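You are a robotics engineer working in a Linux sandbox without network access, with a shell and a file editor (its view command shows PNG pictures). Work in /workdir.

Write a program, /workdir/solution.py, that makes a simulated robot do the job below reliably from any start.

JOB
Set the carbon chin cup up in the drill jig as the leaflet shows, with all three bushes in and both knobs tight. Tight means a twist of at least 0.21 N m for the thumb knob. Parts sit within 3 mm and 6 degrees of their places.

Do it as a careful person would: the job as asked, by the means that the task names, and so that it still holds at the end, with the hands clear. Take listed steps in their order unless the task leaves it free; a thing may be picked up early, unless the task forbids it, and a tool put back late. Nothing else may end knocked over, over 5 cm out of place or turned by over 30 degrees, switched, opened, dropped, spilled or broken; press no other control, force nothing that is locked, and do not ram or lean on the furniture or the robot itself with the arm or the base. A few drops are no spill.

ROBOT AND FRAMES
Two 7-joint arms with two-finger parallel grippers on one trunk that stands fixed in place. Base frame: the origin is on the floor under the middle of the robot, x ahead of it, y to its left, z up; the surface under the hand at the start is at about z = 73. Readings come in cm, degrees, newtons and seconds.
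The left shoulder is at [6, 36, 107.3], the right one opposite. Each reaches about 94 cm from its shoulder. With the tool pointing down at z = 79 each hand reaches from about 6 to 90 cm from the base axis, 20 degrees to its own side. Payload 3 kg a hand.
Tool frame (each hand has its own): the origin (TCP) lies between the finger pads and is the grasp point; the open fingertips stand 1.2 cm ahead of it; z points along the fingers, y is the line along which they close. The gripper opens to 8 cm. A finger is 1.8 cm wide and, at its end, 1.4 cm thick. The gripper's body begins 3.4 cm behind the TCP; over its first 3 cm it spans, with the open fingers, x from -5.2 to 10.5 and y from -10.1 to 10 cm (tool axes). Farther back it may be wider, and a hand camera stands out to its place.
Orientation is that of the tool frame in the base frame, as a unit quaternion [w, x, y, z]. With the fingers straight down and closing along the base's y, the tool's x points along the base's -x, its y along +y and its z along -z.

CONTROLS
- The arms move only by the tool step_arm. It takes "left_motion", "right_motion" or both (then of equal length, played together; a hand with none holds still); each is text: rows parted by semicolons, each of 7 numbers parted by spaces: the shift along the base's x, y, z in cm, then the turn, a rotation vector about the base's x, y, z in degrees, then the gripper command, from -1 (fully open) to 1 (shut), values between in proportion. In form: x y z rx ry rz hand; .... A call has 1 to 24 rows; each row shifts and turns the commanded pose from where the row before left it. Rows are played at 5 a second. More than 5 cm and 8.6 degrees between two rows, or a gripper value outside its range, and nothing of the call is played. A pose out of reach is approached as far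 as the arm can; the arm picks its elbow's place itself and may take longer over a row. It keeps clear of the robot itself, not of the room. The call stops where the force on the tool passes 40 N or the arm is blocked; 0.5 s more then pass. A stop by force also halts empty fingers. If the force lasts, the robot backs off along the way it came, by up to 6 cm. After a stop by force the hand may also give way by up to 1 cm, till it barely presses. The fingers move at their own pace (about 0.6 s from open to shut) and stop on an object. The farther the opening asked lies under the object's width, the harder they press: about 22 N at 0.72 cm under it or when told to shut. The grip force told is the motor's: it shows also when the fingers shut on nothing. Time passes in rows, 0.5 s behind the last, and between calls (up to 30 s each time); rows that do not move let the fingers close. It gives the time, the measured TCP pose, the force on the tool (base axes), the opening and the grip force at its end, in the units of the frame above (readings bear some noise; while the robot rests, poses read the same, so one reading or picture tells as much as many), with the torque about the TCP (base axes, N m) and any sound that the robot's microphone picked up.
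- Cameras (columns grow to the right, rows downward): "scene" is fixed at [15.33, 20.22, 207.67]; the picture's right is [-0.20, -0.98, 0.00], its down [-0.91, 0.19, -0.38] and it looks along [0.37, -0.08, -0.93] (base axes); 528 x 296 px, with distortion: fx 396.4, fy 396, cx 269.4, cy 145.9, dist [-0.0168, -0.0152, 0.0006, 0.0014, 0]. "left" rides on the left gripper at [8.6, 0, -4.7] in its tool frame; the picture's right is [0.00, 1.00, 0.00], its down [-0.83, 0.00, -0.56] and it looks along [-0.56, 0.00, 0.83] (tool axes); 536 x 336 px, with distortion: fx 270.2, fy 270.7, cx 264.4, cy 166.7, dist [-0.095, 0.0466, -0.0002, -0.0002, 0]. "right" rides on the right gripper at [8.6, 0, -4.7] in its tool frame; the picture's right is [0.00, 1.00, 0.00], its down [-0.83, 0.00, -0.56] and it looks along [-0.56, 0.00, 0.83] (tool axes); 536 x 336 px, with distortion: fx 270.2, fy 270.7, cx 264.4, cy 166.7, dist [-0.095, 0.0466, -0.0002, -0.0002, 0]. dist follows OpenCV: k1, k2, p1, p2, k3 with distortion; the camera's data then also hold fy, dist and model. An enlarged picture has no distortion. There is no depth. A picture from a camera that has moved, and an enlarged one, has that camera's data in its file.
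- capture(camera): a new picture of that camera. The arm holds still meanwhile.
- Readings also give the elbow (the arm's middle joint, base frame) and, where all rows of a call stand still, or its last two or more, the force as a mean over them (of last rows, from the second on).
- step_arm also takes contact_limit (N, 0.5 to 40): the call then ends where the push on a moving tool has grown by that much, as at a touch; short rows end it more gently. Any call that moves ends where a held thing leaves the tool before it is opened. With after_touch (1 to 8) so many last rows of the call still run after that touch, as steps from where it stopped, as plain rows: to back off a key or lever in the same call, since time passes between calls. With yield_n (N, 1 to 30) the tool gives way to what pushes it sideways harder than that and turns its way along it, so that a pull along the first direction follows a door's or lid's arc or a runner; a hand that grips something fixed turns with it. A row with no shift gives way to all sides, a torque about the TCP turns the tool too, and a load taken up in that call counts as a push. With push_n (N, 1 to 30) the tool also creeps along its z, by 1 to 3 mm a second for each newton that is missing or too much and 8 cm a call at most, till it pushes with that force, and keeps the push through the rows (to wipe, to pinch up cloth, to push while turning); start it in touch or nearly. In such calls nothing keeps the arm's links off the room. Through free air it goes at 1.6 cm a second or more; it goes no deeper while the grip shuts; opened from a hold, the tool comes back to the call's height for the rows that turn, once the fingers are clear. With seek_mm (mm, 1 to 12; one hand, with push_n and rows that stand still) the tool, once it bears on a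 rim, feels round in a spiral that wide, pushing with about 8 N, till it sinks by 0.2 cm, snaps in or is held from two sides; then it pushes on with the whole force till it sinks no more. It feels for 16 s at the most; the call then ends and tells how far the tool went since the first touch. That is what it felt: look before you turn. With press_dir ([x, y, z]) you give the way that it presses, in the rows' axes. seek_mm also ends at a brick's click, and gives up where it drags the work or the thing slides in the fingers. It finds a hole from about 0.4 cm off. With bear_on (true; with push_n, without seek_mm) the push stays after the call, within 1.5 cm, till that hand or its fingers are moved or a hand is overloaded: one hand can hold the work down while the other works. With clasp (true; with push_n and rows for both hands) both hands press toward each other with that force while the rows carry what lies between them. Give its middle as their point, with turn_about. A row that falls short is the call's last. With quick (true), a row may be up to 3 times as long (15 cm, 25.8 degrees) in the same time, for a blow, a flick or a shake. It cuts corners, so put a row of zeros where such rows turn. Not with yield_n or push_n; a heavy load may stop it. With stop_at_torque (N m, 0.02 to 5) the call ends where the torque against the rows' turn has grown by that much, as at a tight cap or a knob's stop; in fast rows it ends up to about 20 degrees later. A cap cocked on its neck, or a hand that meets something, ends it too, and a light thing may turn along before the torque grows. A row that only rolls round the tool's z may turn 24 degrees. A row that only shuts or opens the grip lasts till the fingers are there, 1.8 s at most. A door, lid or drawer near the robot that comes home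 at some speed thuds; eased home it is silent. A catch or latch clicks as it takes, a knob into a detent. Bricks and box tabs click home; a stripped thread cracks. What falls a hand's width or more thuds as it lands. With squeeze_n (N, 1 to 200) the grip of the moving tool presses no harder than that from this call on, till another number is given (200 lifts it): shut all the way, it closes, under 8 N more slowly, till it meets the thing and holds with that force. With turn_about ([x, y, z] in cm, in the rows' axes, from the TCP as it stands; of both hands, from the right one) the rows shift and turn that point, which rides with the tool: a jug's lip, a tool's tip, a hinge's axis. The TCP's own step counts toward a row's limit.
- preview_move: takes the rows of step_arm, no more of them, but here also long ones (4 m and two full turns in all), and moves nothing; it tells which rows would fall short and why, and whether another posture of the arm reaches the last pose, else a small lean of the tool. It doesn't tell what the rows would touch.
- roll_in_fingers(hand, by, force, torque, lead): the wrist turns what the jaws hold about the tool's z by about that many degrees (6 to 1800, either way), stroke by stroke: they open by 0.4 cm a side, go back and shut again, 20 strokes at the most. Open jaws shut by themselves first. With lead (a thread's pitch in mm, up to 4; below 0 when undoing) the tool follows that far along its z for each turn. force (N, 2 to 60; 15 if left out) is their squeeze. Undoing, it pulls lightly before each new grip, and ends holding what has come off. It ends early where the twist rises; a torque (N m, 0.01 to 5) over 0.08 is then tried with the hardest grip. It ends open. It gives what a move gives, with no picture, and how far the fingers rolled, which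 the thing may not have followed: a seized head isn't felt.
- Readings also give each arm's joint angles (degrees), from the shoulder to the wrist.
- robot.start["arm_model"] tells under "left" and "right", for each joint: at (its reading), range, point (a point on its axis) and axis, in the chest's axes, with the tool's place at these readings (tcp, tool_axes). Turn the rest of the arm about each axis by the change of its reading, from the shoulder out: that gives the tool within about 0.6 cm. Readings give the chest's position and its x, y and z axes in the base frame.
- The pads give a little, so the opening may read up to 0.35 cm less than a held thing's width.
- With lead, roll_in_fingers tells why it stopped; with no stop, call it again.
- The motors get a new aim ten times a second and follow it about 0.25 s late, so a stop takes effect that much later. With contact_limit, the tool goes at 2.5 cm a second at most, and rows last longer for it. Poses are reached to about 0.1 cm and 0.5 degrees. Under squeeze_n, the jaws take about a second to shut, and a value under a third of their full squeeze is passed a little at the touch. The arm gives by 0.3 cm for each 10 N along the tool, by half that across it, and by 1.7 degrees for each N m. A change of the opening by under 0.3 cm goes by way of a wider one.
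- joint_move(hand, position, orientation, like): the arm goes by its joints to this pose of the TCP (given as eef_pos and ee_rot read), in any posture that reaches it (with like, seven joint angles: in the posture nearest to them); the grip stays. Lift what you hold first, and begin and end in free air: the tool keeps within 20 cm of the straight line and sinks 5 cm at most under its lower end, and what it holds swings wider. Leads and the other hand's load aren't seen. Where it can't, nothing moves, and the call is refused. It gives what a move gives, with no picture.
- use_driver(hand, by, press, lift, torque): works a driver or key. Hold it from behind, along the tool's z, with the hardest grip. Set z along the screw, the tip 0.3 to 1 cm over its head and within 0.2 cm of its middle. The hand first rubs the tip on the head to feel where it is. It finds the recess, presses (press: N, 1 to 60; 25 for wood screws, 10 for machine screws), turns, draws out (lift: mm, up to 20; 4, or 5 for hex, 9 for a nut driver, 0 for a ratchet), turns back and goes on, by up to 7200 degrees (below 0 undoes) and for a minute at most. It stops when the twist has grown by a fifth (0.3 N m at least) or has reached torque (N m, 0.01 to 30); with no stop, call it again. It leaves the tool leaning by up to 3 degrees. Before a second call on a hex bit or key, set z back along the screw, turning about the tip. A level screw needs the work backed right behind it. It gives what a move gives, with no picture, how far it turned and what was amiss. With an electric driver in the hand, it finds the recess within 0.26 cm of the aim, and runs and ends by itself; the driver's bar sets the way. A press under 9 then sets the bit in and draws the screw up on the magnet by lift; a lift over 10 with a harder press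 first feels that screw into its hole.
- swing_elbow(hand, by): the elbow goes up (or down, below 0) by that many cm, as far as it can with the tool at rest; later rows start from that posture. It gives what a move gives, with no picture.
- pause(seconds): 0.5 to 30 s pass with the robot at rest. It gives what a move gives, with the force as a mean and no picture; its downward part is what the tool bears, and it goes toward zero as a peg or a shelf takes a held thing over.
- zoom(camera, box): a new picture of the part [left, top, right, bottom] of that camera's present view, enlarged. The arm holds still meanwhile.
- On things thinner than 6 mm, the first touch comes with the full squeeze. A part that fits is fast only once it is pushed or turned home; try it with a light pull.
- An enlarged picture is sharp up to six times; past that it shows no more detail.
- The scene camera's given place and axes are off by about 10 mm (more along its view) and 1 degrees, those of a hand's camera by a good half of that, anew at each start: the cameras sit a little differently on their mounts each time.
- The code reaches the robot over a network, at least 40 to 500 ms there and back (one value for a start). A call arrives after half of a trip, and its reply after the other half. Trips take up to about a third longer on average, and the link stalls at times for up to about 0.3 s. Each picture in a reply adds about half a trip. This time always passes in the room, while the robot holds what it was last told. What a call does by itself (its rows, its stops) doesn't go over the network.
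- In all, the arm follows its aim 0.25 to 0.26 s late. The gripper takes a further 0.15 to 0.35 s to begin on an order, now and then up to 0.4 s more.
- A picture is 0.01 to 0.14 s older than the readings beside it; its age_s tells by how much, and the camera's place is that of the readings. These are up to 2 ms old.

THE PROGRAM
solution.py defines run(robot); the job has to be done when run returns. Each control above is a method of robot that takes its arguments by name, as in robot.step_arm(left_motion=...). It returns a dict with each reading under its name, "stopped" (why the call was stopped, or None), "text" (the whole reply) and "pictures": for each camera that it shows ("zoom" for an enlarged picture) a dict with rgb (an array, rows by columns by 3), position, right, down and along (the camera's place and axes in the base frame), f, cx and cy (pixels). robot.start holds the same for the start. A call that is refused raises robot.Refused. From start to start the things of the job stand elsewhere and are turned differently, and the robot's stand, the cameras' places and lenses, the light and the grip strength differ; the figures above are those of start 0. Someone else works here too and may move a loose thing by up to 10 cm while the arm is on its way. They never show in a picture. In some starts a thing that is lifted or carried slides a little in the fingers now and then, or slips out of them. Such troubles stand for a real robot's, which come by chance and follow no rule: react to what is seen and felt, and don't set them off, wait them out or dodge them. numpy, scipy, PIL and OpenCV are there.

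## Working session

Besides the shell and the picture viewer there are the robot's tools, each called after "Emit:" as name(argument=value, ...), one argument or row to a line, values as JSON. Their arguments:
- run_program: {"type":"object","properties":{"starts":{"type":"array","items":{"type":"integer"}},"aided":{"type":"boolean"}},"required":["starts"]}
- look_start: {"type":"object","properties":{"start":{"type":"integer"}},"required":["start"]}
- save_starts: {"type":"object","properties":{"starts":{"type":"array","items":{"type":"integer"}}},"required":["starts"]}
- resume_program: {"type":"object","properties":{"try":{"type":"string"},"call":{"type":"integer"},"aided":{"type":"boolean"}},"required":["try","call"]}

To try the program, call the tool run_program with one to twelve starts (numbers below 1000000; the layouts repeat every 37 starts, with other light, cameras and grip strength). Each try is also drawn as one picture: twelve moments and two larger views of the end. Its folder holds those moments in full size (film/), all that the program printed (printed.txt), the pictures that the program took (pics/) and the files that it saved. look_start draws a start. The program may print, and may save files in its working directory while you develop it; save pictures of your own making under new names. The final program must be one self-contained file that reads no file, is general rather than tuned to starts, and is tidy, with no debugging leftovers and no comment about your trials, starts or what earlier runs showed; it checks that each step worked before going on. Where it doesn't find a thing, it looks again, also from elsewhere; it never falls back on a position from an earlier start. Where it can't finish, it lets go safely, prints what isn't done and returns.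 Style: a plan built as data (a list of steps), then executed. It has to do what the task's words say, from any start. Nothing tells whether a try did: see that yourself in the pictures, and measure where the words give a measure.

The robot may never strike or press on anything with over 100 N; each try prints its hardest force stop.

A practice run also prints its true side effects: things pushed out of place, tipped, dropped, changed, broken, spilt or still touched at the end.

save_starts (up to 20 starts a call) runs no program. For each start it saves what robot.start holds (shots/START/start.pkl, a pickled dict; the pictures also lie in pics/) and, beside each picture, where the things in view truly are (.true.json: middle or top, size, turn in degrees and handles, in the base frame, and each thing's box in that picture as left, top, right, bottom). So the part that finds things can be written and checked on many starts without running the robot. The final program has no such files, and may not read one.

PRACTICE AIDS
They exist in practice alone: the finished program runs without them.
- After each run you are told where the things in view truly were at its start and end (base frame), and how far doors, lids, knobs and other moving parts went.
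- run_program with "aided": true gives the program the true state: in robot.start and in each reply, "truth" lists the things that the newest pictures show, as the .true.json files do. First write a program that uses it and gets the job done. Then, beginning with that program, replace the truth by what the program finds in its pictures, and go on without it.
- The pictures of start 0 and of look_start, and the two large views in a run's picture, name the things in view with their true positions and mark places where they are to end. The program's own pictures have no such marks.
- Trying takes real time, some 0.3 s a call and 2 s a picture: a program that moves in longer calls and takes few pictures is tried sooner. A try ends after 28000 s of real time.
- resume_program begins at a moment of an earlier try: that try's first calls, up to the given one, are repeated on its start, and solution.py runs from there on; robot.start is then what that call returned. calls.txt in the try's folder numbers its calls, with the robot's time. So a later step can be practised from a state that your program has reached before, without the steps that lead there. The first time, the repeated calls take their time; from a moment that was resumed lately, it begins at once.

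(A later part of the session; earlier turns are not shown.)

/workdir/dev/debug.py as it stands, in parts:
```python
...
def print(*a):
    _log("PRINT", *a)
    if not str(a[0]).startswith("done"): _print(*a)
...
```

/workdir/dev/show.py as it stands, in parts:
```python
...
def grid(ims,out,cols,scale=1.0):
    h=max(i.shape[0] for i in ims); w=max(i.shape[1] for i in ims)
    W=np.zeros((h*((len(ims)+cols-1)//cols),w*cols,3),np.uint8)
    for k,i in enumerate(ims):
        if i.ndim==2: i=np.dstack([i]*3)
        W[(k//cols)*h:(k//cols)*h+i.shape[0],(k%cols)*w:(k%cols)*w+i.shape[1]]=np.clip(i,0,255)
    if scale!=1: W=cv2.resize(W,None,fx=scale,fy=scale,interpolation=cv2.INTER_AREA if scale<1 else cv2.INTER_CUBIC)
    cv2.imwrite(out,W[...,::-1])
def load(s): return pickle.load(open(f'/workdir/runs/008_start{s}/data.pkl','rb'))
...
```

```bash
cd /workdir; cat src/40_bench.py; cat src/15_cues.py
```

```text
# ---------------------------------------------------------------------------
# What stands on the bench, and how it is found in pictures
# ---------------------------------------------------------------------------

LIKELY, SURE = 0.36, 0.48


@dataclass(eq=False)
class Part:
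    """A part, with the share of its outline that the pictures bore out."""
    kind: Kind
    pose: np.ndarray
    score: float
    seated: bool = False

    @property
    def middle(self):
        return apply(self.pose, self.kind.shape.middle)

    def miss(self, target):
        """How far the part lies from a target pose, in cm and in degrees."""
        off = angle(self.pose[:3, 2], target[:3, 2])
        if self.kind.shape.long:
            off = max(off, 90 - abs(90 - angle(self.pose[:3, 0], target[:3, 0])))
        return length(self.middle - apply(target, self.kind.shape.middle)), off


def stances(kind):
    """Ways in which a part may lie, in groups from the likeliest on."""
    if kind.shape.long:
        return [[turn(yaw * Z) for yaw in np.linspace(0, 180, int(2.8 * kind.shape.radius), endpoint=False)]]
    if kind is PIN:
        return [[np.eye(4)], [turn(yaw * Z) @ turn(90 * Y) for yaw in range(0, 180, 15)]]
    return [[np.eye(4)], [turn(180 * Y)],
            [turn(yaw * Z) @ turn(tilt * Y) for tilt, step in ((90, 24), (45, 45)) for yaw in range(0, 360, step)]]


def resting(shape, stance, point):
    """The pose at which a shape in some stance rests on a level surface, with its middle over a point of it."""
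    pose = placed(stance, shape.middle, point)
    return shift((point[2] - apply(pose, shape.corners)[:, 2].min()) * Z) @ pose


def colour_share(kind, pose, views, others):
    """The share of the part's last solid that shows its colour."""
    *rest, last = kind.shape.solids
    points = apply(pose, 0.7 * last.corners[::3] + 0.3 * last.middle)
    others = others + [(solid, pose) for solid in rest]
    values = []
    for view in views:
        uv = view.project(points[view.sees(points, others)])
        if len(uv):
            values.extend(kind.colour(sample(view.rgb, uv)) > 0.25)
    return np.mean(values) if values else 1.0


def cue_peaks(cue, grid, views, masks):
    """The strengths and points at which the views agree on a cue, on a level grid."""
    total, weights = 0, 0.3
    for view, mask in zip(views, masks):
        uv = view.project(grid).astype(np.float32)
        seen = cv2.erode(cv2.remap(mask, uv, None, cv2.INTER_NEAREST), np.ones((7, 7), np.uint8))
        if seen.any():
            flat = cv2.remap(view.rgb, uv, None, cv2.INTER_LINEAR, borderMode=cv2.BORDER_REPLICATE)
            weight = (seen * (30 / length(grid - view.eye)) ** 3).astype(np.float32)[..., None]
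            total, weights = total + weight * cue.feature(flat), weights + weight
    strength = np.zeros(grid.shape[:2]) if np.isscalar(total) else cue.strength(total / weights)
    peaks = (strength > 0.1) & (strength == ndimage.maximum_filter(strength, 9))
    return strength[peaks], grid[peaks]


def level_grid(xs, ys, z):
    y, x = np.mgrid[ys[0]:ys[1]:CELL, xs[0]:xs[1]:CELL]
    return np.dstack([x, y, np.full_like(x, z)])


def find_base(view):
    """The jig's rough pose, if the view shows its blue base."""
    cue = Blob(blueness, 5, TABLE_HEIGHT - TABLE_TOP + BASE_TOP)
    strengths, points = cue_peaks(cue, level_grid((25, 100), (-60, 60), cue.height), [view], [view.uncovered()])
    fits = []
    for point in points[np.argsort(-strengths)[:4]]:
        poses = [shift(point - BASE_TOP * Z) @ turn(yaw * Z) for yaw in range(0, 180, 6)]
        _, pose = best_sweeps(BASE, poses, [view], lattice(X, Y, 8, 0.6), 0.6)[0]
        pose, score = fit(BASE, pose, [view], 0.9, trust=(2, 2, 2, 1, 1, 5))
        if np.median(blueness(sample(view.rgb, view.project(apply(pose, oval(5, 3, BASE_TOP)))))) > 0.25:
            fits.append((score, shift(pose[:3, 3]) @ turn(bearing(pose[:3, 0]) % 180 * Z)))
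    score, pose = max(fits, key=lambda pair: pair[0], default=(0, None))
    return pose if score > SURE else None


class Bench:
    """The jig, the leaflet and the loose and seated parts, as last seen."""

    def __init__(self, jig):
        self.jig, self.leaflet, self.parts, self.false_alarms = jig, [], [], []

    def seats(self, kind):
        return [self.jig @ shift(place) for place in kind.seats]

    def bodies(self, but=None):
        """(solid, pose) for all that stands on the board and the table, but for one part."""
        return [(solid, self.jig) for solid in BASE.solids + RACKS] + self.leaflet + [
            (solid, part.pose) for part in self.parts if part is not but for solid in part.kind.shape.solids]

    def bodies_near(self, point, distance, but=None):
        return [(solid, pose) for solid, pose in self.bodies(but)
                if length(apply(pose, solid.middle) - point) < solid.radius + distance]

    def ledges(self):
        """(solid, pose) for the plates on which a part may rest."""
        return [(solid, self.jig) for solid in (TABLE, BOARD, BASE.solids[0], *RACKS)] + [
            (part.kind.shape.solids[0], part.pose) for part in self.parts
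            if part.seated and part.kind in (FORM, TEMPLATE)]

    def floor(self, points):
        """The height of the highest ledge under or round each point."""
        heights = np.full(len(points), self.jig[2, 3] + TABLE_TOP)
        for solid, pose in self.ledges()[1:]:
            local = apply(invert(pose), points) - solid.middle
            over = (np.abs(local[:, :2]) < solid.size[:2] / 2).all(1) & ((local[:, 2] > -2) | (solid is BOARD))
            heights[over] = np.maximum(heights[over], apply(pose, solid.middle)[2] + solid.size[2] / 2)
        return heights

    def propped(self, shape, pose):
        """The pose of a long part, tilted as it would lie with some of its underside on the board's edge."""
        points = apply(pose, shape.skin[shape.skin[:, 2] < 0.01])
        heights = np.clip(self.floor(points) - pose[2, 3], 0, -TABLE_TOP)
        if np.ptp(heights) < 0.5:
            return pose
        props = np.column_stack([(points - pose[:3, 3])[:, :2], heights])
        planes = ConvexHull(np.vstack([props, -Z])).equations
        planes = planes[planes[:, 2] > 0.5]
        plane = planes[np.argmax(planes[:, 3] / planes[:, 2])]
        return placed(turn(swing(Z, plane[:3])) @ pose, np.zeros(3), pose[:3, 3] - plane[3] / plane[2] * Z)

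    def occupant(self, kind, target):
        """The part that sits at a target, if any."""
        return next((part for part in self.parts
                     if part.kind is kind and part.seated and part.miss(target)[0] < 1.2), None)

    def loose(self, kind):
        return [part for part in self.parts if part.kind is kind and not part.seated]

    def missing(self, kind):
        return len(kind.seats) - sum(part.kind is kind for part in self.parts)

    def find_leaflet(self, views):
        """Note where the leaflet stands; returns whether the views show it."""
        poses = [self.jig @ shift(x, y, TABLE_TOP) @ turn(yaw * Z)
                 for x in (-10, 0, 10, 20) for y in (-20, -26) for yaw in range(-24, 25, 4)]
        swept = best_sweeps(LEAFLET, poses, views, lattice(X, Y, 6, 0.6), 0.6)
        pose, score = max((fit(LEAFLET, pose, views, 1.2, trust=(2, 2, 0.3, 1, 0.3, 5)) for _, pose in swept[:4]),
                          key=lambda pair: pair[1])
        if score > LIKELY:
            self.leaflet = [(LEAFLET.solids[0], pose)]
        return score > LIKELY

    def seeds(self, kind, views):
        """Points of the ledges with a cue of the kind over them that nothing known explains, the likeliest first."""
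        masks, ranked = [view.uncovered(self.leaflet) for view in views], []
        for cue in kind.cues:
            peaks = []
            for ledge, pose in self.ledges():
                low, high = ledge.corners.min(0), ledge.corners.max(0)
                grid = level_grid(*np.transpose([low - 4, high + 4])[:2], high[2] + cue.height)
                strengths, points = cue_peaks(cue, apply(pose, grid), views, masks)
                feet = points - cue.height * Z
                keep = ledge.distance(apply(invert(pose), feet)) < 1
                keep &= np.min([self.floor(feet + offset) for offset in circle(1, 0, sides=4)], 0) < feet[:, 2] + 0.3
                for solid, where in self.bodies():
                    keep &= solid.distance(apply(invert(where), points)) > 0.35
                peaks += zip(strengths[keep], feet[keep])
            ranked += enumerate(foot for _, foot in sorted(peaks, key=lambda peak: -peak[0]))
        return [foot for _, foot in sorted(ranked, key=lambda pair: pair[0])]

    def seeds_under(self, point):
        return [np.append(point[:2], level) for level in np.unique(self.floor(point + circle(1.5, 0, sides=8)))
                if level < point[2]]

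    def best_views(self, kind, pose, views, but=None):
        """Up to three of the views that show a part at this pose most fully and finely."""
        points = apply(pose, kind.shape.corners[::5])
        others = self.bodies_near(points.mean(0), kind.shape.radius + 8, but)
        worth = [np.mean(view.sees(points, others)) ** 2 * view.scale(points.mean(0)) for view in views]
        return [views[k] for k in np.argsort(worth)[::-1][:3] if worth[k] > 0.2 * max(worth)]

    def guesses(self, kind, seed, group, views):
        """(score, pose) for each of a group of stances, where it suits the views best near a seed."""
        shape, grain = kind.shape, 0.17 + 0.02 * kind.shape.radius
        poses = [resting(shape, stance, seed) for stance in group]
        poses = [self.propped(shape, pose) for pose in poses] if shape.long else poses
        return best_sweeps(shape, poses, self.best_views(kind, poses[0], views), lattice(X, Y, 1.3, grain), grain)

    def judge(self, kind, pose, views, but=None):
        """The part that fits the views best from this pose on. It tilts only where that fits clearly better."""
        shape, reach = kind.shape, 0.3 + 0.03 * kind.shape.radius
        others = self.bodies_near(apply(pose, shape.middle), shape.radius + 10, but)
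        if not views:
            return Part(kind, pose, 0.0)
        pose, score = fit(shape, pose, views, reach, others, trust=(0.5, 0.5, 0.1, 0.4, 0.4, 12))
        tilted, tilted_score = fit(shape, pose, views, reach, others)
        if tilted_score > score + 0.03:
            pose, score = tilted, tilted_score
        if kind is PIN and pose[2, 2] < -0.5:
            pose = pose @ END_OVER_END
        skin = apply(pose, shape.skin[::3])
        gaps = np.min([skin[:, 2] - self.floor(skin)] + [
            solid.distance(apply(invert(where), skin)) for solid, where in others], 0)
        plausible = gaps.min() < 0.7 and np.mean(gaps < -0.7) < 0.05 and gaps.max() > 0.4
        plausible |= any(Part(kind, pose, score).miss(seat)[0] < 1.5 for seat in self.seats(kind))
        return Part(kind, pose, plausible * score * min(1.0, colour_share(kind, pose, views, others) / 0.7))

    def search(self, kind, seeds, views, poses=()):
        """The parts of a kind that the views show near some seeds or poses, the surest first."""
        groups, poses = stances(kind), list(poses)
        for group in groups:
            guesses = [guess for seed in seeds[:kind.tries // (1 if group is groups[0] else 3)]
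                       for guess in self.guesses(kind, seed, group, views)[:2]]
            guesses.sort(key=lambda guess: -guess[0])
            poses += [pose for rough, pose in guesses[:2 + 3 * self.missing(kind)] if rough > 0.2]
        found = [self.judge(kind, pose, self.best_views(kind, pose, views)) for pose in poses]
        found.sort(key=lambda part: -part.score)
        return [part for k, part in enumerate(found) if part.score > LIKELY and all(
            length(part.middle - other.middle) > kind.width for other in found[:k])]

    def find(self, kind, views):
        """Add the missing parts of a kind that the views show. Places of false alarms come last."""
        if self.missing(kind):
            free = [seat for seat in self.seats(kind) if not self.occupant(kind, seat)]
            found = self.search(kind, self.seeds(kind, views), views, free)
            found = [part for part in found if all(length(part.middle - other.middle) > kind.width / 2
                                                   for other in self.parts if other.kind is kind)]
            found.sort(key=lambda part: sum(length(part.middle - place) < 1.5 for place in self.false_alarms))
            self.parts += found[:self.missing(kind)]


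# ---------------------------------------------------------------------------
# Cues: what gives a part away in a picture laid flat on a level grid
# ---------------------------------------------------------------------------

CELL = 0.25


def redness(rgb):
    return (rgb[..., 0] - rgb[..., 1:].max(-1)) / (rgb.mean(-1) + 20)


def yellowness(rgb):
    return (rgb[..., :2].min(-1) - rgb[..., 2]) / (rgb.mean(-1) + 20)


def blueness(rgb):
    return (rgb[..., 2] - rgb[..., 0]) / (rgb.mean(-1) + 20)


def greyness(rgb):
    return 0.6 - np.ptp(rgb, axis=-1) / (rgb.mean(-1) + 20)


def lightness(rgb):
    return np.log(rgb.mean(-1) + 10)


def darkness(rgb):
    return -lightness(rgb)


def edge_field(rgb, blur):
    """The colour edges at a blur in pixels, in units of a clear edge's steepness.

    The two channels are the steepness times the cosine and the sine of twice
    the edge's direction, so that light-to-dark and dark-to-light read alike.
    """
    image = cv2.GaussianBlur(rgb.astype(np.float32), (0, 0), 0.8 * blur)
    dx, dy = (cv2.Sobel(image, -1, *order, scale=1 / 8) for order in ((1, 0), (0, 1)))
    field = np.dstack([(dx * dx - dy * dy) @ np.ones(3, np.float32), (dx * dy) @ np.full(3, 2, np.float32)])
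    steepness = np.sqrt(length(field)) + 1e-6
    light = cv2.blur(image[..., 1], (15, 15))
    clear = 2 * np.percentile(steepness[::3, ::3], 40) + (0.02 * light + 0.5) / blur
    return field / (steepness * clear)[..., None]


def doubled(normal):
    return np.stack([normal[:, 0] ** 2 - normal[:, 1] ** 2, 2 * normal[:, 0] * normal[:, 1]], 1)


class Blob:
    """A spot that is high in some colour measure."""

    def __init__(self, colour, radius, height):
        self.colour, self.radius, self.height = colour, radius, height

    def feature(self, flat):
        radius = self.radius / CELL
        smooth = cv2.GaussianBlur(self.colour(flat.astype(np.float32)), (0, 0), 0.75 * radius)
        xx, yy, xy = (cv2.Sobel(smooth, -1, *order, scale=radius ** 2 / 4) for order in ((2, 0), (0, 2), (1, 1)))
        bulge = np.sqrt(np.maximum(-(xx + yy) / 2 - 0.7 * np.hypot((xx - yy) / 2, xy), 0))
        return (bulge + cv2.dilate(bulge, np.ones((5, 5), np.uint8)))[..., None]

    def strength(self, feature):
        return feature[..., 0]


class Rims:
    """Level loops of edges, turned any way."""

    def __init__(self, loops):
        self.points, self.ahead = along_loops(loops, CELL)
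        self.radius, self.height = length(self.points[:, :2]).max(), self.points[0, 2]

    def feature(self, flat):
        field = edge_field(flat, 1.2)
        return field / np.hypot(length(field), 1.5)[..., None]

    def strength(self, feature):
        half, best = int(self.radius / CELL) + 1, 0
        for yaw in np.linspace(0, 180, int(2.8 * self.radius) + 4, endpoint=False):
            columns, rows, _ = np.round(apply(turn(yaw * Z), self.points) / CELL).astype(int).T + half
            kernel = np.zeros((2 * half + 1, 2 * half + 1, 2), np.float32)
            kernel[rows, columns] = -doubled(apply(turn(yaw * Z), self.ahead)) / len(rows)
            best = np.maximum(best, sum(cv2.filter2D(feature[..., k], -1, kernel[..., k]) for k in (0, 1)))
        return best
```

```bash
cd /workdir; cat src/30_vision.py; cat dev/debug.py; cat dev/st.py; cat dev/lg.sh
```

```text
# ---------------------------------------------------------------------------
# Fitting shapes to the edges in pictures
# ---------------------------------------------------------------------------

def sample(image, uv):
    """The image's values at an array of pixel places; zero outside."""
    grid = uv.reshape(-1, uv.shape[-2], 2).astype(np.float32)
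    values = cv2.remap(image, grid, None, cv2.INTER_LINEAR)
    return values.reshape(uv.shape[:-1] + image.shape[2:]).astype(np.float32)


def in_sight(eye, points, bodies):
    """Which points no (solid, pose) pair hides from the eye."""
    seen, rays = np.ones(len(points), bool), unit(points - eye)
    for solid, pose in bodies:
        towards = apply(pose, solid.middle) - eye
        near = seen & (towards @ towards - (rays @ towards) ** 2 < solid.radius ** 2)
        if near.any():
            back = invert(pose)
            seen[near] = ~solid.hides(apply(back, points[near]), apply(back, eye))
    return seen


class View:
    """An undistorted picture from a hand's camera.

    mounts holds, for each camera, how it truly sits against its given place.
    blockers are the (solid, pose) pairs of the grippers that stand in the picture.
    """

    def __init__(self, picture, camera, mounts, blockers=()):
        self.rgb, self.camera, self.mounts, self.blockers = picture["rgb"], camera, mounts, list(blockers)
        self.f, self.centre = picture["f"], np.array([picture["cx"], picture["cy"]])
        self.given = shift(picture["position"])
        self.given[:3, :3] = Rotation.from_matrix(
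            np.stack([picture["right"], picture["down"], picture["along"]], 1)).as_matrix()
        self.fields = {}

    @property
    def pose(self):
        return self.given @ self.mounts[self.camera]

    @property
    def eye(self):
        return self.pose[:3, 3]

    def pixels(self, local):
        return self.centre + self.f * local[..., :2] / np.maximum(local[..., 2:], 0.5)

    def project(self, points):
        return self.pixels(apply(invert(self.pose), points))

    def scale(self, point):
        """Pixels to a cm at the point."""
        return self.f / max(apply(invert(self.pose), point)[2], 0.5)

    def shows(self, uv, border=3):
        rows, columns = self.rgb.shape[:2]
        u, v = uv[..., 0], uv[..., 1]
        return (u > border) & (u < columns - 1 - border) & (v > border) & (v < rows - 1 - border)

    def sees(self, points, others=()):
        """Which points lie in the picture, and behind neither the blockers nor other (solid, pose) pairs."""
        seen = self.shows(self.project(points))
        seen[seen] = in_sight(self.eye, points[seen], self.blockers + list(others))
        return seen

    def uncovered(self, others=()):
        """A mask of the pixels that neither the blockers nor other (solid, pose) pairs cover."""
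        mask = np.ones(self.rgb.shape[:2], np.uint8)
        for solid, pose in self.blockers + list(others):
            local = apply(invert(self.pose) @ pose, solid.skin)
            uv = self.pixels(local[local[:, 2] > 1])
            if len(uv) > 2:
                cv2.fillConvexPoly(mask, cv2.convexHull(uv.astype(np.int32)), 0)
        return mask

    def edges(self, uv, blur):
        """The edge field at some pixels. Past a blur of two, sharp edges are widened and soft shading stays out."""
        blur = 2 ** (max(round(np.log2(blur) * 2), 0) / 2)
        if blur not in self.fields:
            field = edge_field(self.rgb, min(blur, 2))
            if blur > 2:
                steepness = length(field)[..., None]
                field = cv2.GaussianBlur(field * steepness / (steepness ** 2 + 2), (0, 0), 0.6 * blur) * blur
            self.fields[blur] = (200 * field).astype(np.int16)
        return sample(self.fields[blur], uv) / 200


def outline(shape, pose, view, spacing, others=()):
    """The shape's edges that the view shows: points in its own frame, their pixels and their normals."""
    to_camera = invert(view.pose) @ pose
    eye = invert(to_camera)[:3, 3]
    loops = [solid.corners[cv2.convexHull(view.pixels(apply(to_camera, solid.corners)).astype(np.float32),
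                                          returnPoints=False)[:, 0]] for solid in shape.solids] + shape.rims
    points, ahead = along_loops(loops, spacing)
    seen = view.sees(apply(pose, points), others)
    for solid in shape.solids:
        seen[seen] = ~solid.hides(points[seen], eye)
    uv, next_uv = (view.pixels(apply(to_camera, points[seen] + step * ahead[seen])) for step in (0, 0.01))
    return points[seen], uv, unit(next_uv - uv)[:, ::-1] * (1, -1)


def nearest_edges(view, uv, normal, reach):
    """How far along each normal the best edge lies, in pixels, and how clear it is (0 to 1)."""
    blur = np.clip(reach / 6, 1, 2)
    steps = np.arange(-int(reach / blur) - 2, int(reach / blur) + 3) * blur
    field = view.edges(uv[:, None] + steps[:, None] * normal[:, None], blur)
    steepness = length(field)
    left, here, right = steepness[:, :-2], steepness[:, 1:-1], steepness[:, 2:]
    offset = steps[1:-1] + blur * np.clip((right - left) / (2 * np.maximum(2 * here - left - right, 1e-6)), -1, 1)
    parallel = np.clip(np.einsum("nsk,nk->ns", field[:, 1:-1], doubled(normal)) / (here + 1e-6), 0, 1) ** 2
    clear = ((here >= left) & (here > right)) * parallel * here ** 2 / (here ** 2 + 1)
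    best = np.argmax(clear * here ** 0.3 * np.exp(-1.5 * (offset / reach) ** 2), 1)
    rows = np.arange(len(uv))
    return offset[rows, best], clear[rows, best]


class Match:
    """A shape's outline paired with the nearest edges, within a reach, in one view."""

    def __init__(self, shape, pose, view, reach, others=()):
        self.view = view
        self.points, uv, self.normal = outline(shape, pose, view, max(0.1, shape.radius / 40), others)
        scale = view.scale(apply(pose, self.points.mean(0) if len(uv) else shape.middle))
        reach = max(reach * scale, 2.5)
        miss, clear = nearest_edges(view, uv, self.normal, reach) if len(uv) else np.zeros((2, 0))
        spread = np.hypot(0.5, (0.016 + 0.003 * shape.radius) * scale)
        self.edge = uv + miss[:, None] * self.normal
        self.weight = np.sqrt(clear) / (1 + (miss / (0.35 * reach)) ** 2) / (3 * spread)
        self.agreement = clear * np.exp(-0.5 * (miss / (2 * spread)) ** 2)

    def equations(self, pose):
        """Weighted misses at a pose, with their slopes for a change of that pose and of the camera's mount."""
        to_camera = invert(self.view.pose) @ pose
        local = apply(to_camera, self.points)
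        miss = ((self.edge - self.view.pixels(local)) * self.normal).sum(1)
        pull = np.column_stack([self.normal, -(self.normal * local[:, :2]).sum(1) / local[:, 2]])
        pull *= self.view.f / local[:, 2:] * self.weight[:, None]
        own = pull @ to_camera[:3, :3]
        return (miss * self.weight, np.hstack([own, np.radians(np.cross(self.points, own))]),
                -np.hstack([pull, np.radians(np.cross(local, pull))]))


def share(matches):
    """The share of the outline that the pictures bear out."""
    agreement = np.concatenate([match.agreement for match in matches])
    return agreement.sum() / max(len(agreement), 20)


def fit(shape, pose, views, reach=0.4, others=(), trust=(1, 1, 1, 12, 12, 12)):
    """Refine a pose on the views' edges; returns it with the share of its outline that they bear out.

    reach is how far off the pose may be, trust how well it is known along and about its own axes.
    """
    start, stiffness = pose, np.diag(1 / np.square(np.array(trust, float)))
    finest = min(0.05 + 0.015 * shape.radius, reach)
    for size in [reach, *np.geomspace(reach, finest, int(np.log(reach / finest) / 0.35) + 2), finest]:
        matches = [Match(shape, pose, view, size, others) for view in views]
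        misses, slopes, _ = (np.concatenate(part) for part in zip(*[match.equations(pose) for match in matches]))
        change = np.linalg.solve(slopes.T @ slopes + stiffness,
                                 slopes.T @ misses - stiffness @ change_of(invert(start) @ pose))
        change[5] *= not shape.round
        pose = nudged(pose, change)
    return pose, share(matches)


def sweep(shape, pose, views, offsets, grain, others=()):
    """Try the outline at some offsets, a grain apart; returns the best one's score and the pose there."""
    scores, count = np.zeros(len(offsets)), 8
    for view in views:
        points, _, normal = outline(shape, pose, view, max(0.3, shape.radius / 12), others)
        if len(points):
            back = invert(view.pose)
            uv = view.pixels(apply(back @ pose, points) + (offsets @ back[:3, :3].T)[:, None])
            field = view.edges(uv, grain * view.scale(apply(pose, shape.middle)))
            scores += (np.einsum("onk,nk->on", field, doubled(normal)) / np.hypot(length(field), 1.5)).sum(1)
            count += len(points)
    return scores.max() / count, shift(offsets[np.argmax(scores)]) @ pose


def best_sweeps(shape, poses, views, offsets, grain, others=()):
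    """(score, pose) of a sweep from each of the poses, the best first."""
    return sorted((sweep(shape, pose, views, offsets, grain, others) for pose in poses), key=lambda pair: -pair[0])


def calibrate(jig, views, mounts):
    """Fit the jig's level pose and the cameras' mounts together; the mounts are changed in place.

    Returns the pose with the share of its outline that each view bears out.
    """
    matches = []
    for view in views:
        right, down, along = view.pose[:3, :3].T
        depths = [shift(along * depth) @ jig for depth in range(-2, 3)]
        _, pose = best_sweeps(BASE, depths, [view], lattice(right, down, 3, 0.3), 0.3)[0]
        matches.append(Match(BASE, fit(BASE, pose, [view], 0.5, trust=(2, 2, 2, 3, 3, 3))[0], view, 0.1))
    typical = np.median([share([match]) for match in matches])
    matches = [match for match in matches if share([match]) >= 0.75 * typical]
    cameras = list(mounts)
    stiffness = np.diag(1 / np.square([5, 5, 5, 20] + [0.6, 0.6, 0.9, 1, 1, 1] * len(cameras)))
    for reach in (None, None, 0.3, 0.2, 0.15, 0.1, 0.1):
        matrix = stiffness.copy()
        target = -stiffness @ np.concatenate([np.zeros(4)] + [change_of(mount) for mount in mounts.values()])
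        matches = [Match(BASE, jig, view, reach) for view in views] if reach else matches
        for match in matches:
            misses, by_pose, by_mount = match.equations(jig)
            slopes = np.zeros((len(misses), len(target)))
            slopes[:, :4] = by_pose[:, [0, 1, 2, 5]]
            slopes[:, 4 + 6 * cameras.index(match.view.camera):][:, :6] = by_mount
            matrix += slopes.T @ slopes
            target += slopes.T @ misses
        change = np.linalg.solve(matrix, target)
        jig = jig @ shift(change[:3]) @ turn(change[3] * Z)
        for k, camera in enumerate(cameras):
            mounts[camera] = nudged(mounts[camera], change[4 + 6 * k:][:6])
    return jig, np.array([share([match]) for match in matches])




# ===== development wrapper (not part of the final program) =====
import time as _time, traceback as _tb, pickle as _pickle, os as _os
np.set_printoptions(precision=2, suppress=True, linewidth=200)
_LOG = open("log.txt", "w", buffering=1)
_S = {"rig": None, "depth": 0, "calls": 0, "truth": [], "pic": 0}
_NAMES = {'dowel pin': PIN, 'green form': FORM, 'carbon chin cup': CUP, 'drill template': TEMPLATE, 'red drill bush': RED_BUSH,
          'yellow drill bush': YELLOW_BUSH, 'thumb knob': KNOB}
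def _log(*a):
    t = _S["rig"].readings.get("t", 0) if _S["rig"] else 0
    _LOG.write(f"[{t:7.1f} #{_S['calls']:4d}] " + "  " * _S["depth"] + " ".join(str(x) for x in a) + "\n")
_print = print
def print(*a):
    _log("PRINT", *a)
    if not str(a[0]).startswith("done"): _print(*a)
def _d(x):
    if isinstance(x, Part):
        s = f"<{x.kind.name} mid={x.middle} tilt={angle(x.pose[:3,2],Z):.0f} yaw={bearing(x.pose[:3,0]):.0f} sc={x.score:.2f}"
        T = [t for t in _S["truth"] if _NAMES.get(t.get("name")) is x.kind]
        if T:
            t = min(T, key=lambda t: length(np.array(t["centre"]) - x.middle))
            s += f" err={x.middle-np.array(t['centre'])} ttilt={t.get('tilt')} tyaw={t.get('yaw')}"
        return s + ">"
    if isinstance(x, Move): return f"<move {x.hand.side} cost={x.cost:.2f} pick={_d(x.pick)} place={_d(x.place)}>"
    if isinstance(x, np.ndarray) and x.shape == (4, 4):
        if x[2, 2] < -0.3:
            l, y = lean_and_yaw(x); return f"T({x[:3,3]} yaw={y:.0f} lean={l[:2].round()})"
        return f"P({x[:3,3]} yaw={bearing(x[:3,0]):.1f} tilt={angle(x[:3,2],Z):.0f})"
    if isinstance(x, (list, tuple)): return "[" + ", ".join(_d(y) for y in x) + "]"
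    if isinstance(x, Hand): return x.side
    if isinstance(x, (Kind, Step)): return x.name
    if isinstance(x, (Rig, Bench, View, Shape)): return type(x).__name__[0]
    if isinstance(x, float): return f"{x:.2f}"
    if isinstance(x, dict): return '{}'
    return str(x)
def _trace(owner, name, enter=True):
    f = owner[name] if isinstance(owner, dict) else getattr(owner, name)
    def g(*a, **k):
        if enter: _log(f"> {name}", *[_d(x) for x in a if not isinstance(x, (Rig, Bench))], *[f"{n}={_d(v)}" for n, v in k.items()])
        _S["depth"] += 1; c = _time.process_time()
        try: r = f(*a, **k)
        except Setback as e:
            _S["depth"] -= 1; _log(f"! {name}: {e}"); raise
        _S["depth"] -= 1
        if r is not None or not enter: _log(f"< {name}", _d(r), f"cpu={_time.process_time()-c:.1f}")
        return r
    if isinstance(owner, dict): owner[name] = g
    else: setattr(owner, name, g)
_call = Rig.call
def _logged_call(self, control, **k):
    _S["rig"] = self
    r = _call(self, control, **k); _S["calls"] += 1
    if control == "preview_move": return r
    if r.get("truth"): 
        names = {t["name"] for t in r["truth"]}
        _S["truth"] = list(r["truth"]) + [t for t in _S["truth"] if t["name"] not in names]
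    side = k.get("hand") or k.get("camera") or ("left" if "left_motion" in k else "right")
    h = self.hands[side == "right"]
    args = {n: (v.count(";") + 1 if n.endswith("motion") else v) for n, v in k.items() if n not in ("position", "orientation", "like")}
    if control == "zoom": _log("  .", control, args)
    else: _log("  .", control, args, _d(h.pose), f"w={h.opening:.2f} g={h.read('grasp_force'):.0f} F={h.read('contact_force')} M={h.read('moment')} q={h.read('joint angles').round().astype(int)}", "STOP " + str(r["stopped"]).replace("the force on the tool changed by as much as was asked","touch").split(";")[0].replace("stopped in ","") if r.get("stopped") else "")
    if control not in ("zoom", "step_arm") or "seek_mm" in k or "Sound" in r["text"] or "sound" in r["text"]:
        _log("    text:", " | ".join(l for l in r["text"].split("\n") if not l.startswith(("left_", "right_", "chest", "t:", "truth")))[:600])
    return r
Rig.call = _logged_call
_reaches = Hand.reaches
def _logged_reaches(self, *g):
    r = _reaches(self, *g)
    if not r: _log("  . NO REACH", self.side, _d(g))
    return r
Hand.reaches = _logged_reaches
def _save(tag, views, parts):
    ims = []
    for v in views:
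        im = v.rgb.copy()
        for p in parts:
            _, uv, _n = outline(p.kind.shape, p.pose, v, max(0.15, p.kind.shape.radius / 30))
            for a, b in uv: cv2.circle(im, (int(a * 16), int(b * 16)), 14, (255, 0, 255), -1, cv2.LINE_AA, 4)
        ims.append(cv2.resize(im, (536, 336)))
    if ims:
        _S["pic"] += 1
        _os.makedirs("dbg", exist_ok=True)
        cv2.imwrite(f"dbg/{_S['pic']:03d}_{tag}.jpg", np.hstack(ims)[..., ::-1]); _log("    pic", _S["pic"], tag)
def _dump(tag, obj):
    _os.makedirs("dump", exist_ok=True)
    _pickle.dump(obj, open(f"dump/{_S['calls']:04d}_{tag}.pkl", "wb"))
_photo = Hand.photo
_S["views"] = []
def _logged_photo(self, *a, **k):
    v = _photo(self, *a, **k); _S["views"] = _S["views"][-3:] + [v]
    rig = self.rig
    _dump("photo", dict(rgb=cv2.imencode(".png", v.rgb)[1], camera=v.camera, f=v.f, centre=v.centre, given=v.given, mounts={c: m.copy() for c, m in rig.mounts.items()},
        hands=[(h.pose, h.opening, (h.load.kind.name, h.load.pose) if h.load else None) for h in rig.hands], truth=_S["truth"],
        jig=rig.bench.jig if rig.bench else None, leaflet=[p for _, p in rig.bench.leaflet] if rig.bench else [],
        parts=[(p.kind.name, p.pose, p.score, p.seated) for p in rig.bench.parts] if rig.bench else []))
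    return v
Hand.photo = _logged_photo
def _after(name, hook):
    f = globals()[name]
    def g(*a, **k):
        r = f(*a, **k); hook(r, *a, **k); return r
    globals()[name] = g
_after("inspect", lambda r, *a, **k: _save("inspect", r[1], [r[0]]))
_after("measure_load", lambda r, rig, hand, lookers, *a, **k: _save("load", _S["views"][-len(lookers):], [r]))
_after("put_down", lambda r, *a, **k: _save("put", _S["views"][-2:], [r]) if r else None)
_after("survey", lambda r, rig, *a, **k: [_log("   found", _d(p)) for p in rig.bench.parts])
_after("look_around", lambda r, rig, *a, **k: [_log("   found", _d(p)) for p in rig.bench.parts if not p.seated])
_after("get_bearings", lambda r, rig: _log("   jig", _d(rig.bench.jig), "leaflet", _d([p for _, p in rig.bench.leaflet]), {c: change_of(m) for c, m in rig.mounts.items()},
       [(t["name"], t["centre"], t.get("yaw")) for t in _S["truth"] if t["name"] in ("drill jig base", "drill jig leaflet")]))
for _n in "lower_load locate_base get_bearings survey look_around inspect station_watcher measure_load pick_up let_go put_down recover set_aside loose_part seat tighten calibrate review confirm run_down straddle".split():
    if _n in globals(): _trace(globals(), _n)
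_trace(Bench, "search", False)
_trace(Hand, "travel")
_sits = sits
def sits(part, target):
    r = _sits(part, target); _log("  sits", r, _d(part), "miss=%.2f %.1f" % part.miss(target)); return r
for _k, _s in enumerate(PLAN):
    object.__setattr__(_s, "action", globals()[_s.action.__name__])
_run = run
def run(robot):
    try: _run(robot)
    except Exception:
        _log(_tb.format_exc()); _print(_tb.format_exc()[-1500:])
    _log("END cpu", _time.process_time())
    _print(f"t={_S['rig'].readings['t']:.0f} calls={_S['calls']} cpu={_time.process_time():.0f}")
import sys,glob,pickle,time; sys.path.insert(0,'/workdir/dev')
from show import *; import core; from core import *
np.set_printoptions(precision=2,suppress=True,linewidth=200)
KN={k.name:k for k in KINDS}; TN=kinds(core)
def dumps(run): return sorted(int(f.split('/')[-1][:4]) for f in glob.glob(f'/workdir/runs/{run}/dump/*_photo.pkl'))
def raw(run,call): return pickle.load(open(f'/workdir/runs/{run}/dump/{call:04d}_photo.pkl','rb'))
def view(run,call):
    d=raw(run,call); g=d['given']
    pic=dict(rgb=cv2.imdecode(d['rgb'],1),f=d['f'],cx=d['centre'][0],cy=d['centre'][1],position=g[:3,3],right=g[:3,0],down=g[:3,1],along=g[:3,2])
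    return View(pic,d['camera'],d['mounts'],[(s,p) for p,o,_ in d['hands'] for s in gripper_solids(round(o,1))])
class Fake:
    Refused=RuntimeError
    def preview_move(self,**k): return {'text':''}
def state(run,call):
    d=raw(run,call); r=Fake(); r.start={}
    for side,(p,o,l) in zip(('left','right'),d['hands']):
        r.start.update({side+'_eef_pos':p[:3,3],side+'_ee_rot':np.roll(Rotation.from_matrix(p[:3,:3]).as_quat(),1),side+'_gripper_width':o,side+'_joint angles':[0,0,0,100,0,50,-45]})
    rig=Rig(r); rig.mounts=d['mounts']; b=rig.bench=Bench(d['jig']); b.leaflet=[(LEAFLET.solids[0],p) for p in d['leaflet']]
    b.parts=[Part(KN[n],p,s,se) for n,p,s,se in d['parts']]
    for h,(p,o,l) in zip(rig.hands,d['hands']):
        if l: h.load=Part(KN[l[0]],l[1],1.0)
    rig.truth=d['truth']
    return rig
def D(x):
    if isinstance(x,Part): return f"<{x.kind.name} {x.middle} ax={x.pose[:3,2]} yaw={bearing(x.pose[:3,0]):.0f} sc={x.score:.2f}>"
    if isinstance(x,Move): return f"<move {x.hand.side} {x.cost:.2f} pick={D(x.pick)} place={D(x.place)} target ax={x.target[:3,2]}>"
    l,y=lean_and_yaw(x); return f"T({x[:3,3]} yaw={y:.0f} lean={l[:2].round()})"
def pics(views,parts=(),out='/workdir/pics/a.png',cols=3,scale=1):
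    ims=[]
    for v in views:
        im=v.rgb.copy()
        for p in parts: im=overlay(core,p.kind.shape,p.pose,v,img=im,sp=max(0.15,p.kind.shape.radius/30))
        ims.append(cv2.resize(im,(536,336)))
    grid(ims,out,cols,scale)
#!/bin/bash
# lg.sh dir from to : compact log
awk -v a=$2 -v b=$3 '{t=substr($0,2,7)+0; if (t>=a && t<=b) print}' /workdir/runs/$1/log.txt | sed -E "s/ M=\[[^]]*\]//; s/\{'(left|right)_motion': /{/; s/step_arm //; s/ +/ /g; s/'//g" | grep -v "zoom {" | cut -c1-${4:-210}
```

```bash
cd /workdir; cat dev/show.py | head -40; cat dev/t_plan.py; cat > /tmp/q.py <<'E'
import json,glob,numpy as np
for s in range(20):
    f=glob.glob(f'/workdir/shots/{s}/pics/*scene*.true.json')[0]
    d=json.load(open(f)); d=d if isinstance(d,list) else d.get('things',d)
    b=[t for t in d if t['name']=='drill jig base'][0]
    ys=[t['centre'][1] for t in d if t['name'] in ('dowel pin','green form','carbon chin cup','drill template','red drill bush','yellow drill bush','thumb knob')]
    xs=[t['centre'][0] for t in d if t['name'] in ('dowel pin','green form','carbon chin cup','drill template','red drill bush','yellow drill bush','thumb knob')]
    print(s,b['centre'],b.get('yaw'),'y',min(ys),max(ys),'x',min(xs),max(xs))
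E
dev/py /tmp/q.py
```

```text
import pickle,sys,numpy as np,cv2
def grid(ims,out,cols,scale=1.0):
    h=max(i.shape[0] for i in ims); w=max(i.shape[1] for i in ims)
    W=np.zeros((h*((len(ims)+cols-1)//cols),w*cols,3),np.uint8)
    for k,i in enumerate(ims):
        if i.ndim==2: i=np.dstack([i]*3)
        W[(k//cols)*h:(k//cols)*h+i.shape[0],(k%cols)*w:(k%cols)*w+i.shape[1]]=np.clip(i,0,255)
    if scale!=1: W=cv2.resize(W,None,fx=scale,fy=scale,interpolation=cv2.INTER_AREA if scale<1 else cv2.INTER_CUBIC)
    cv2.imwrite(out,W[...,::-1])
def load(s): return pickle.load(open(f'/workdir/runs/008_start{s}/data.pkl','rb'))
def overlay(core,shape,pose,view,scale=1,others=(),img=None,color=(255,0,255),sp=None):
    im=cv2.resize(view.rgb,None,fx=scale,fy=scale,interpolation=cv2.INTER_CUBIC) if img is None else img
    _,uv,_=core.outline(shape,pose,view,sp or max(0.08,shape.radius/60),others)
    for u,v in (uv+.5)*scale-.5: cv2.circle(im,(int(u*16),int(v*16)),12,color,-1,cv2.LINE_AA,4)
    return im
STARTS=[2,3,4,7,8,9,11,13,14,15,17,18]
def kinds(core): return {'dowel pin':core.PIN,'green form':core.FORM,'carbon chin cup':core.CUP,'drill template':core.TEMPLATE,'red drill bush':core.RED_BUSH,'yellow drill bush':core.YELLOW_BUSH,'thumb knob':core.KNOB}
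def closeups(core,starts=STARTS):
    cal=pickle.load(open('/workdir/dev/cal.pkl','rb')); out=[]
    for s in starts:
        D=load(s); jig,mounts=cal[s]; C=[d for d in D['data'] if d['tag'].startswith('close:')]
        for a,b in zip(C[::2],C[1::2]):
            name=a['tag'][6:]
            if name not in kinds(core): continue
            t=min(D['truth'][name],key=lambda t:np.linalg.norm(np.array(t['centre'])-a['P']))
            out.append((s,name,t,[core.View(d['pic'],d['hand'],mounts) for d in (a,b)]))
    return out
def truepose(core,shape,t): return core.placed(core.turn(t['yaw']*core.Z),shape.middle,np.array(t['centre']))
def crop(core,shape,pose,view,size=260,draw=True,pad=1.15):
    c=view.project(core.apply(pose,shape.middle)); r=view.scale(core.apply(pose,shape.middle))*shape.radius*pad; k=size/(2*r)
    M=np.array([[k,0,size/2-k*c[0]],[0,k,size/2-k*c[1]]]); im=cv2.warpAffine(view.rgb,M,(size,size),flags=cv2.INTER_CUBIC)
    if draw:
        _,uv,_=core.outline(shape,pose,view,max(0.1,shape.radius/30))
        for u,v in (uv-c)*k+size/2: cv2.circle(im,(int(u*16),int(v*16)),13,(255,0,255),-1,cv2.LINE_AA,4)
    return im

def toolpose(core,p,q):
    T=core.shift(p); T[:3,:3]=core.Rotation.from_quat([*q[1:],q[0]]).as_matrix(); return T
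def mkview(core,d,mounts,w=8.0):
    T=toolpose(core,d['p'],d['q'])
import os; os.environ['OMP_NUM_THREADS']=os.environ['OPENBLAS_NUM_THREADS']='1'
import sys,time,pickle,numpy as np; sys.path.insert(0,'/workdir/dev')
import core; from core import *; from show import *
np.set_printoptions(precision=1,suppress=True,linewidth=200)
cal=pickle.load(open('/workdir/dev/cal.pkl','rb'))
class R: start={}
for s in [int(x) for x in sys.argv[1].split(',')]:
    D=load(s); jig,mounts=cal[s]; rig=Rig(R()); rig.bench=b=Bench(jig); rig.mounts.update(mounts)
    b.leaflet=[(LEAFLET.solids[0], jig@shift(x,-20,TABLE_TOP)) for x in (-5,15)]
    for _,name,t,views in closeups(core,[s]):
        k=kinds(core)[name]; f=b.search(k,b.seeds_under(np.array(t['centre'])),views)
        if f: b.parts.append(f[0])
        else: print('miss',name)
    print('start',s,jig[:3,3])
    for st in PLAN:
        if st.action is not seat: continue
        target=b.seats(st.kind)[st.seat]
        for _ in range(4):
            L=b.loose(st.kind)
            if not L: print('  none',st.name); break
            p=min(L,key=lambda p:length(p.middle-target[:3,3])); c=time.process_time()
            m=next(next_moves(rig,p,target),None)
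            if m is None: print('  NO MOVE',st.name,p.middle,angle(p.pose[:3,2],Z)); b.parts.remove(p); break
            (l1,y1),(l2,y2)=lean_and_yaw(m.pick),lean_and_yaw(m.place)
            print(f'  {st.name:34s} {m.hand.side:5s} cost {m.cost:.2f} from {p.middle} tilt {angle(p.pose[:3,2],Z):.0f} yaw {y1:.0f} lean {length(l1):.0f} -> {m.target[:3,3]} yaw {y2:.0f} lean {length(l2):.0f} {"" if m.target is target else "VIA"} cpu {time.process_time()-c:.1f}')
            p.pose=m.target if angle(m.target[:3,2],Z)<95 else resting(st.kind.shape,turn(swing(m.target[:3,2],unit(m.target[:3,2]*(1,1,0))))@m.target,np.append(m.target[:2,3],jig[2,3]))
            if m.target is target: p.seated=True; break
0 [59.3, 12.0, 78.7] -90.0 y -27.1 45.1 x 45.5 80.1
1 [64.3, -3.0, 78.7] -90.0 y -43.4 32.4 x 47.0 77.2
2 [59.3, 12.0, 78.7] -90.0 y -32.7 48.1 x 43.6 75.1
3 [69.3, 7.0, 78.7] -90.0 y -33.6 44.3 x 52.0 82.7
4 [64.3, -3.0, 78.7] -90.0 y -43.1 29.6 x 48.2 82.4
5 [64.3, 12.0, 78.7] -90.0 y -27.1 33.6 x 45.8 76.8
6 [69.3, 2.0, 78.7] -90.0 y -34.7 31.5 x 54.9 84.3
7 [54.3, -3.0, 78.7] -90.0 y -40.3 28.4 x 37.8 68.3
8 [69.3, 7.0, 78.7] -90.0 y -22.8 43.2 x 50.7 85.9
9 [59.3, -3.0, 78.7] -90.0 y -39.5 33.9 x 42.5 75.0
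10 [59.3, 12.0, 78.7] -90.0 y -23.8 49.0 x 43.1 76.7
11 [64.3, 7.0, 78.7] -90.0 y -29.5 38.8 x 46.4 78.6
12 [64.3, 7.0, 78.7] -90.0 y -30.4 31.4 x 47.0 83.9
13 [59.3, -3.0, 78.7] -90.0 y -42.8 23.4 x 46.4 78.4
14 [64.3, 2.0, 78.7] -90.0 y -38.1 29.9 x 47.4 84.3
15 [64.3, 2.0, 78.7] -90.0 y -41.2 39.6 x 46.6 82.6
16 [64.3, 7.0, 78.7] -90.0 y -27.5 43.3 x 47.6 77.7
17 [69.3, 12.0, 78.7] -90.0 y -24.1 48.0 x 51.9 81.7
18 [69.3, 17.0, 78.7] -90.0 y -23.8 56.5 x 54.1 83.6
19 [64.3, 2.0, 78.7] -90.0 y -22.5 38.8 x 47.2 83.3
```

```bash
cd /workdir; cat > /tmp/q.py <<'E'
import sys,glob,cv2; sys.path.insert(0,'/workdir/dev')
from show import *
ims=[cv2.imread(glob.glob(f'/workdir/shots/{s}/pics/*_{c}.png')[0])[...,::-1] for s in (18,17,7) for c in ('scene','right')]
grid(ims,'/workdir/pics/a.png',2)
E
dev/py /tmp/q.py
```

```text
(no output)
```

View /workdir/pics/a.png

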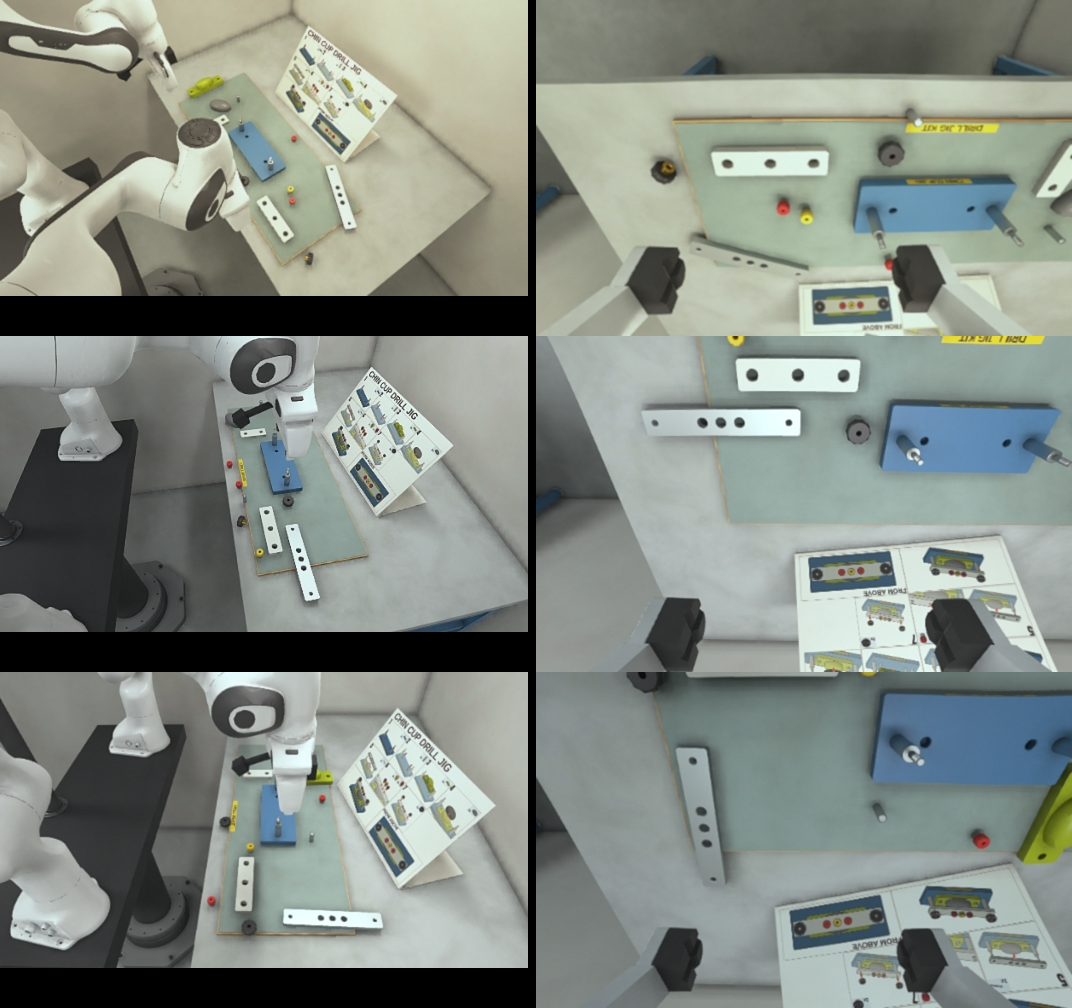

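```bash
cd /workdir; cp -r src dev/src_ctx4; cat dev/t_res.py; cat dev/ed.py; cat dev/py; ls runs | tail -8; nproc
```

```text
from st import *
for run in sys.argv[1:]:
    R={}
    for c in dumps(run):
        d=raw(run,c)
        if d['jig'] is None or d['f']<500 or any(l for _,_,l in d['hands']): continue
        v=view(run,c); rig=state(run,c)
        for t in d['truth']:
            k=TN.get(t['name'])
            if k is None or k.shape.long or t['tilt']>1: continue
            P=np.array(t['centre']); uv=v.project(P)
            if length(uv-np.array(v.rgb.shape[1::-1])/2)>130: continue
            pose=placed(turn(t['yaw']*Z),k.shape.middle,P)
            r,dn,al=v.pose[:3,:3].T
            others=[(s,p) for s,p in rig.bench.bodies_near(P,10) if length(apply(p,s.middle)-P)>1.2]
            _,q=sweep(k.shape,pose,[v],lattice(r,dn,.4,.05),.08,others)
            q,s=fit(k.shape,q,[v],0.1,others,trust=(.3,.3,.3,.2,.2,10))
            if s<.6: continue
            m=apply(q,k.shape.middle); e=(v.project(m)-uv)/v.scale(P); dist=length(P-v.eye)
            R.setdefault((v.camera,'near' if dist<17 else 'mid' if dist<26 else 'far'),[]).append([*e,dist])
    print(run,{c:change_of(m) for c,m in d['mounts'].items()})
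    for k in sorted(R): a=np.array(R[k]); print('  ',k,len(a),'mean',a.mean(0),'sd',a.std(0)[:2])

def sub(path, old, new, count=1):
    path='/workdir/src/'+path; s=open(path).read()
    assert old in s, (path, old[:60])
    open(path,'w').write(s.replace(old,new,count))
def between(path, a, b, new):
    path='/workdir/src/'+path; s=open(path).read(); i=s.index(a); j=s.index(b,i) if b else len(s)
    open(path,'w').write(s[:i]+new+s[j:])
#!/bin/bash
PYTHONPATH=$PYTHONPATH:/workdir/dev exec python3 "$@"
015_start10
015_start6
016_start11
016_start15
016_start17
016_start18
016_start2
016_start6
2
```

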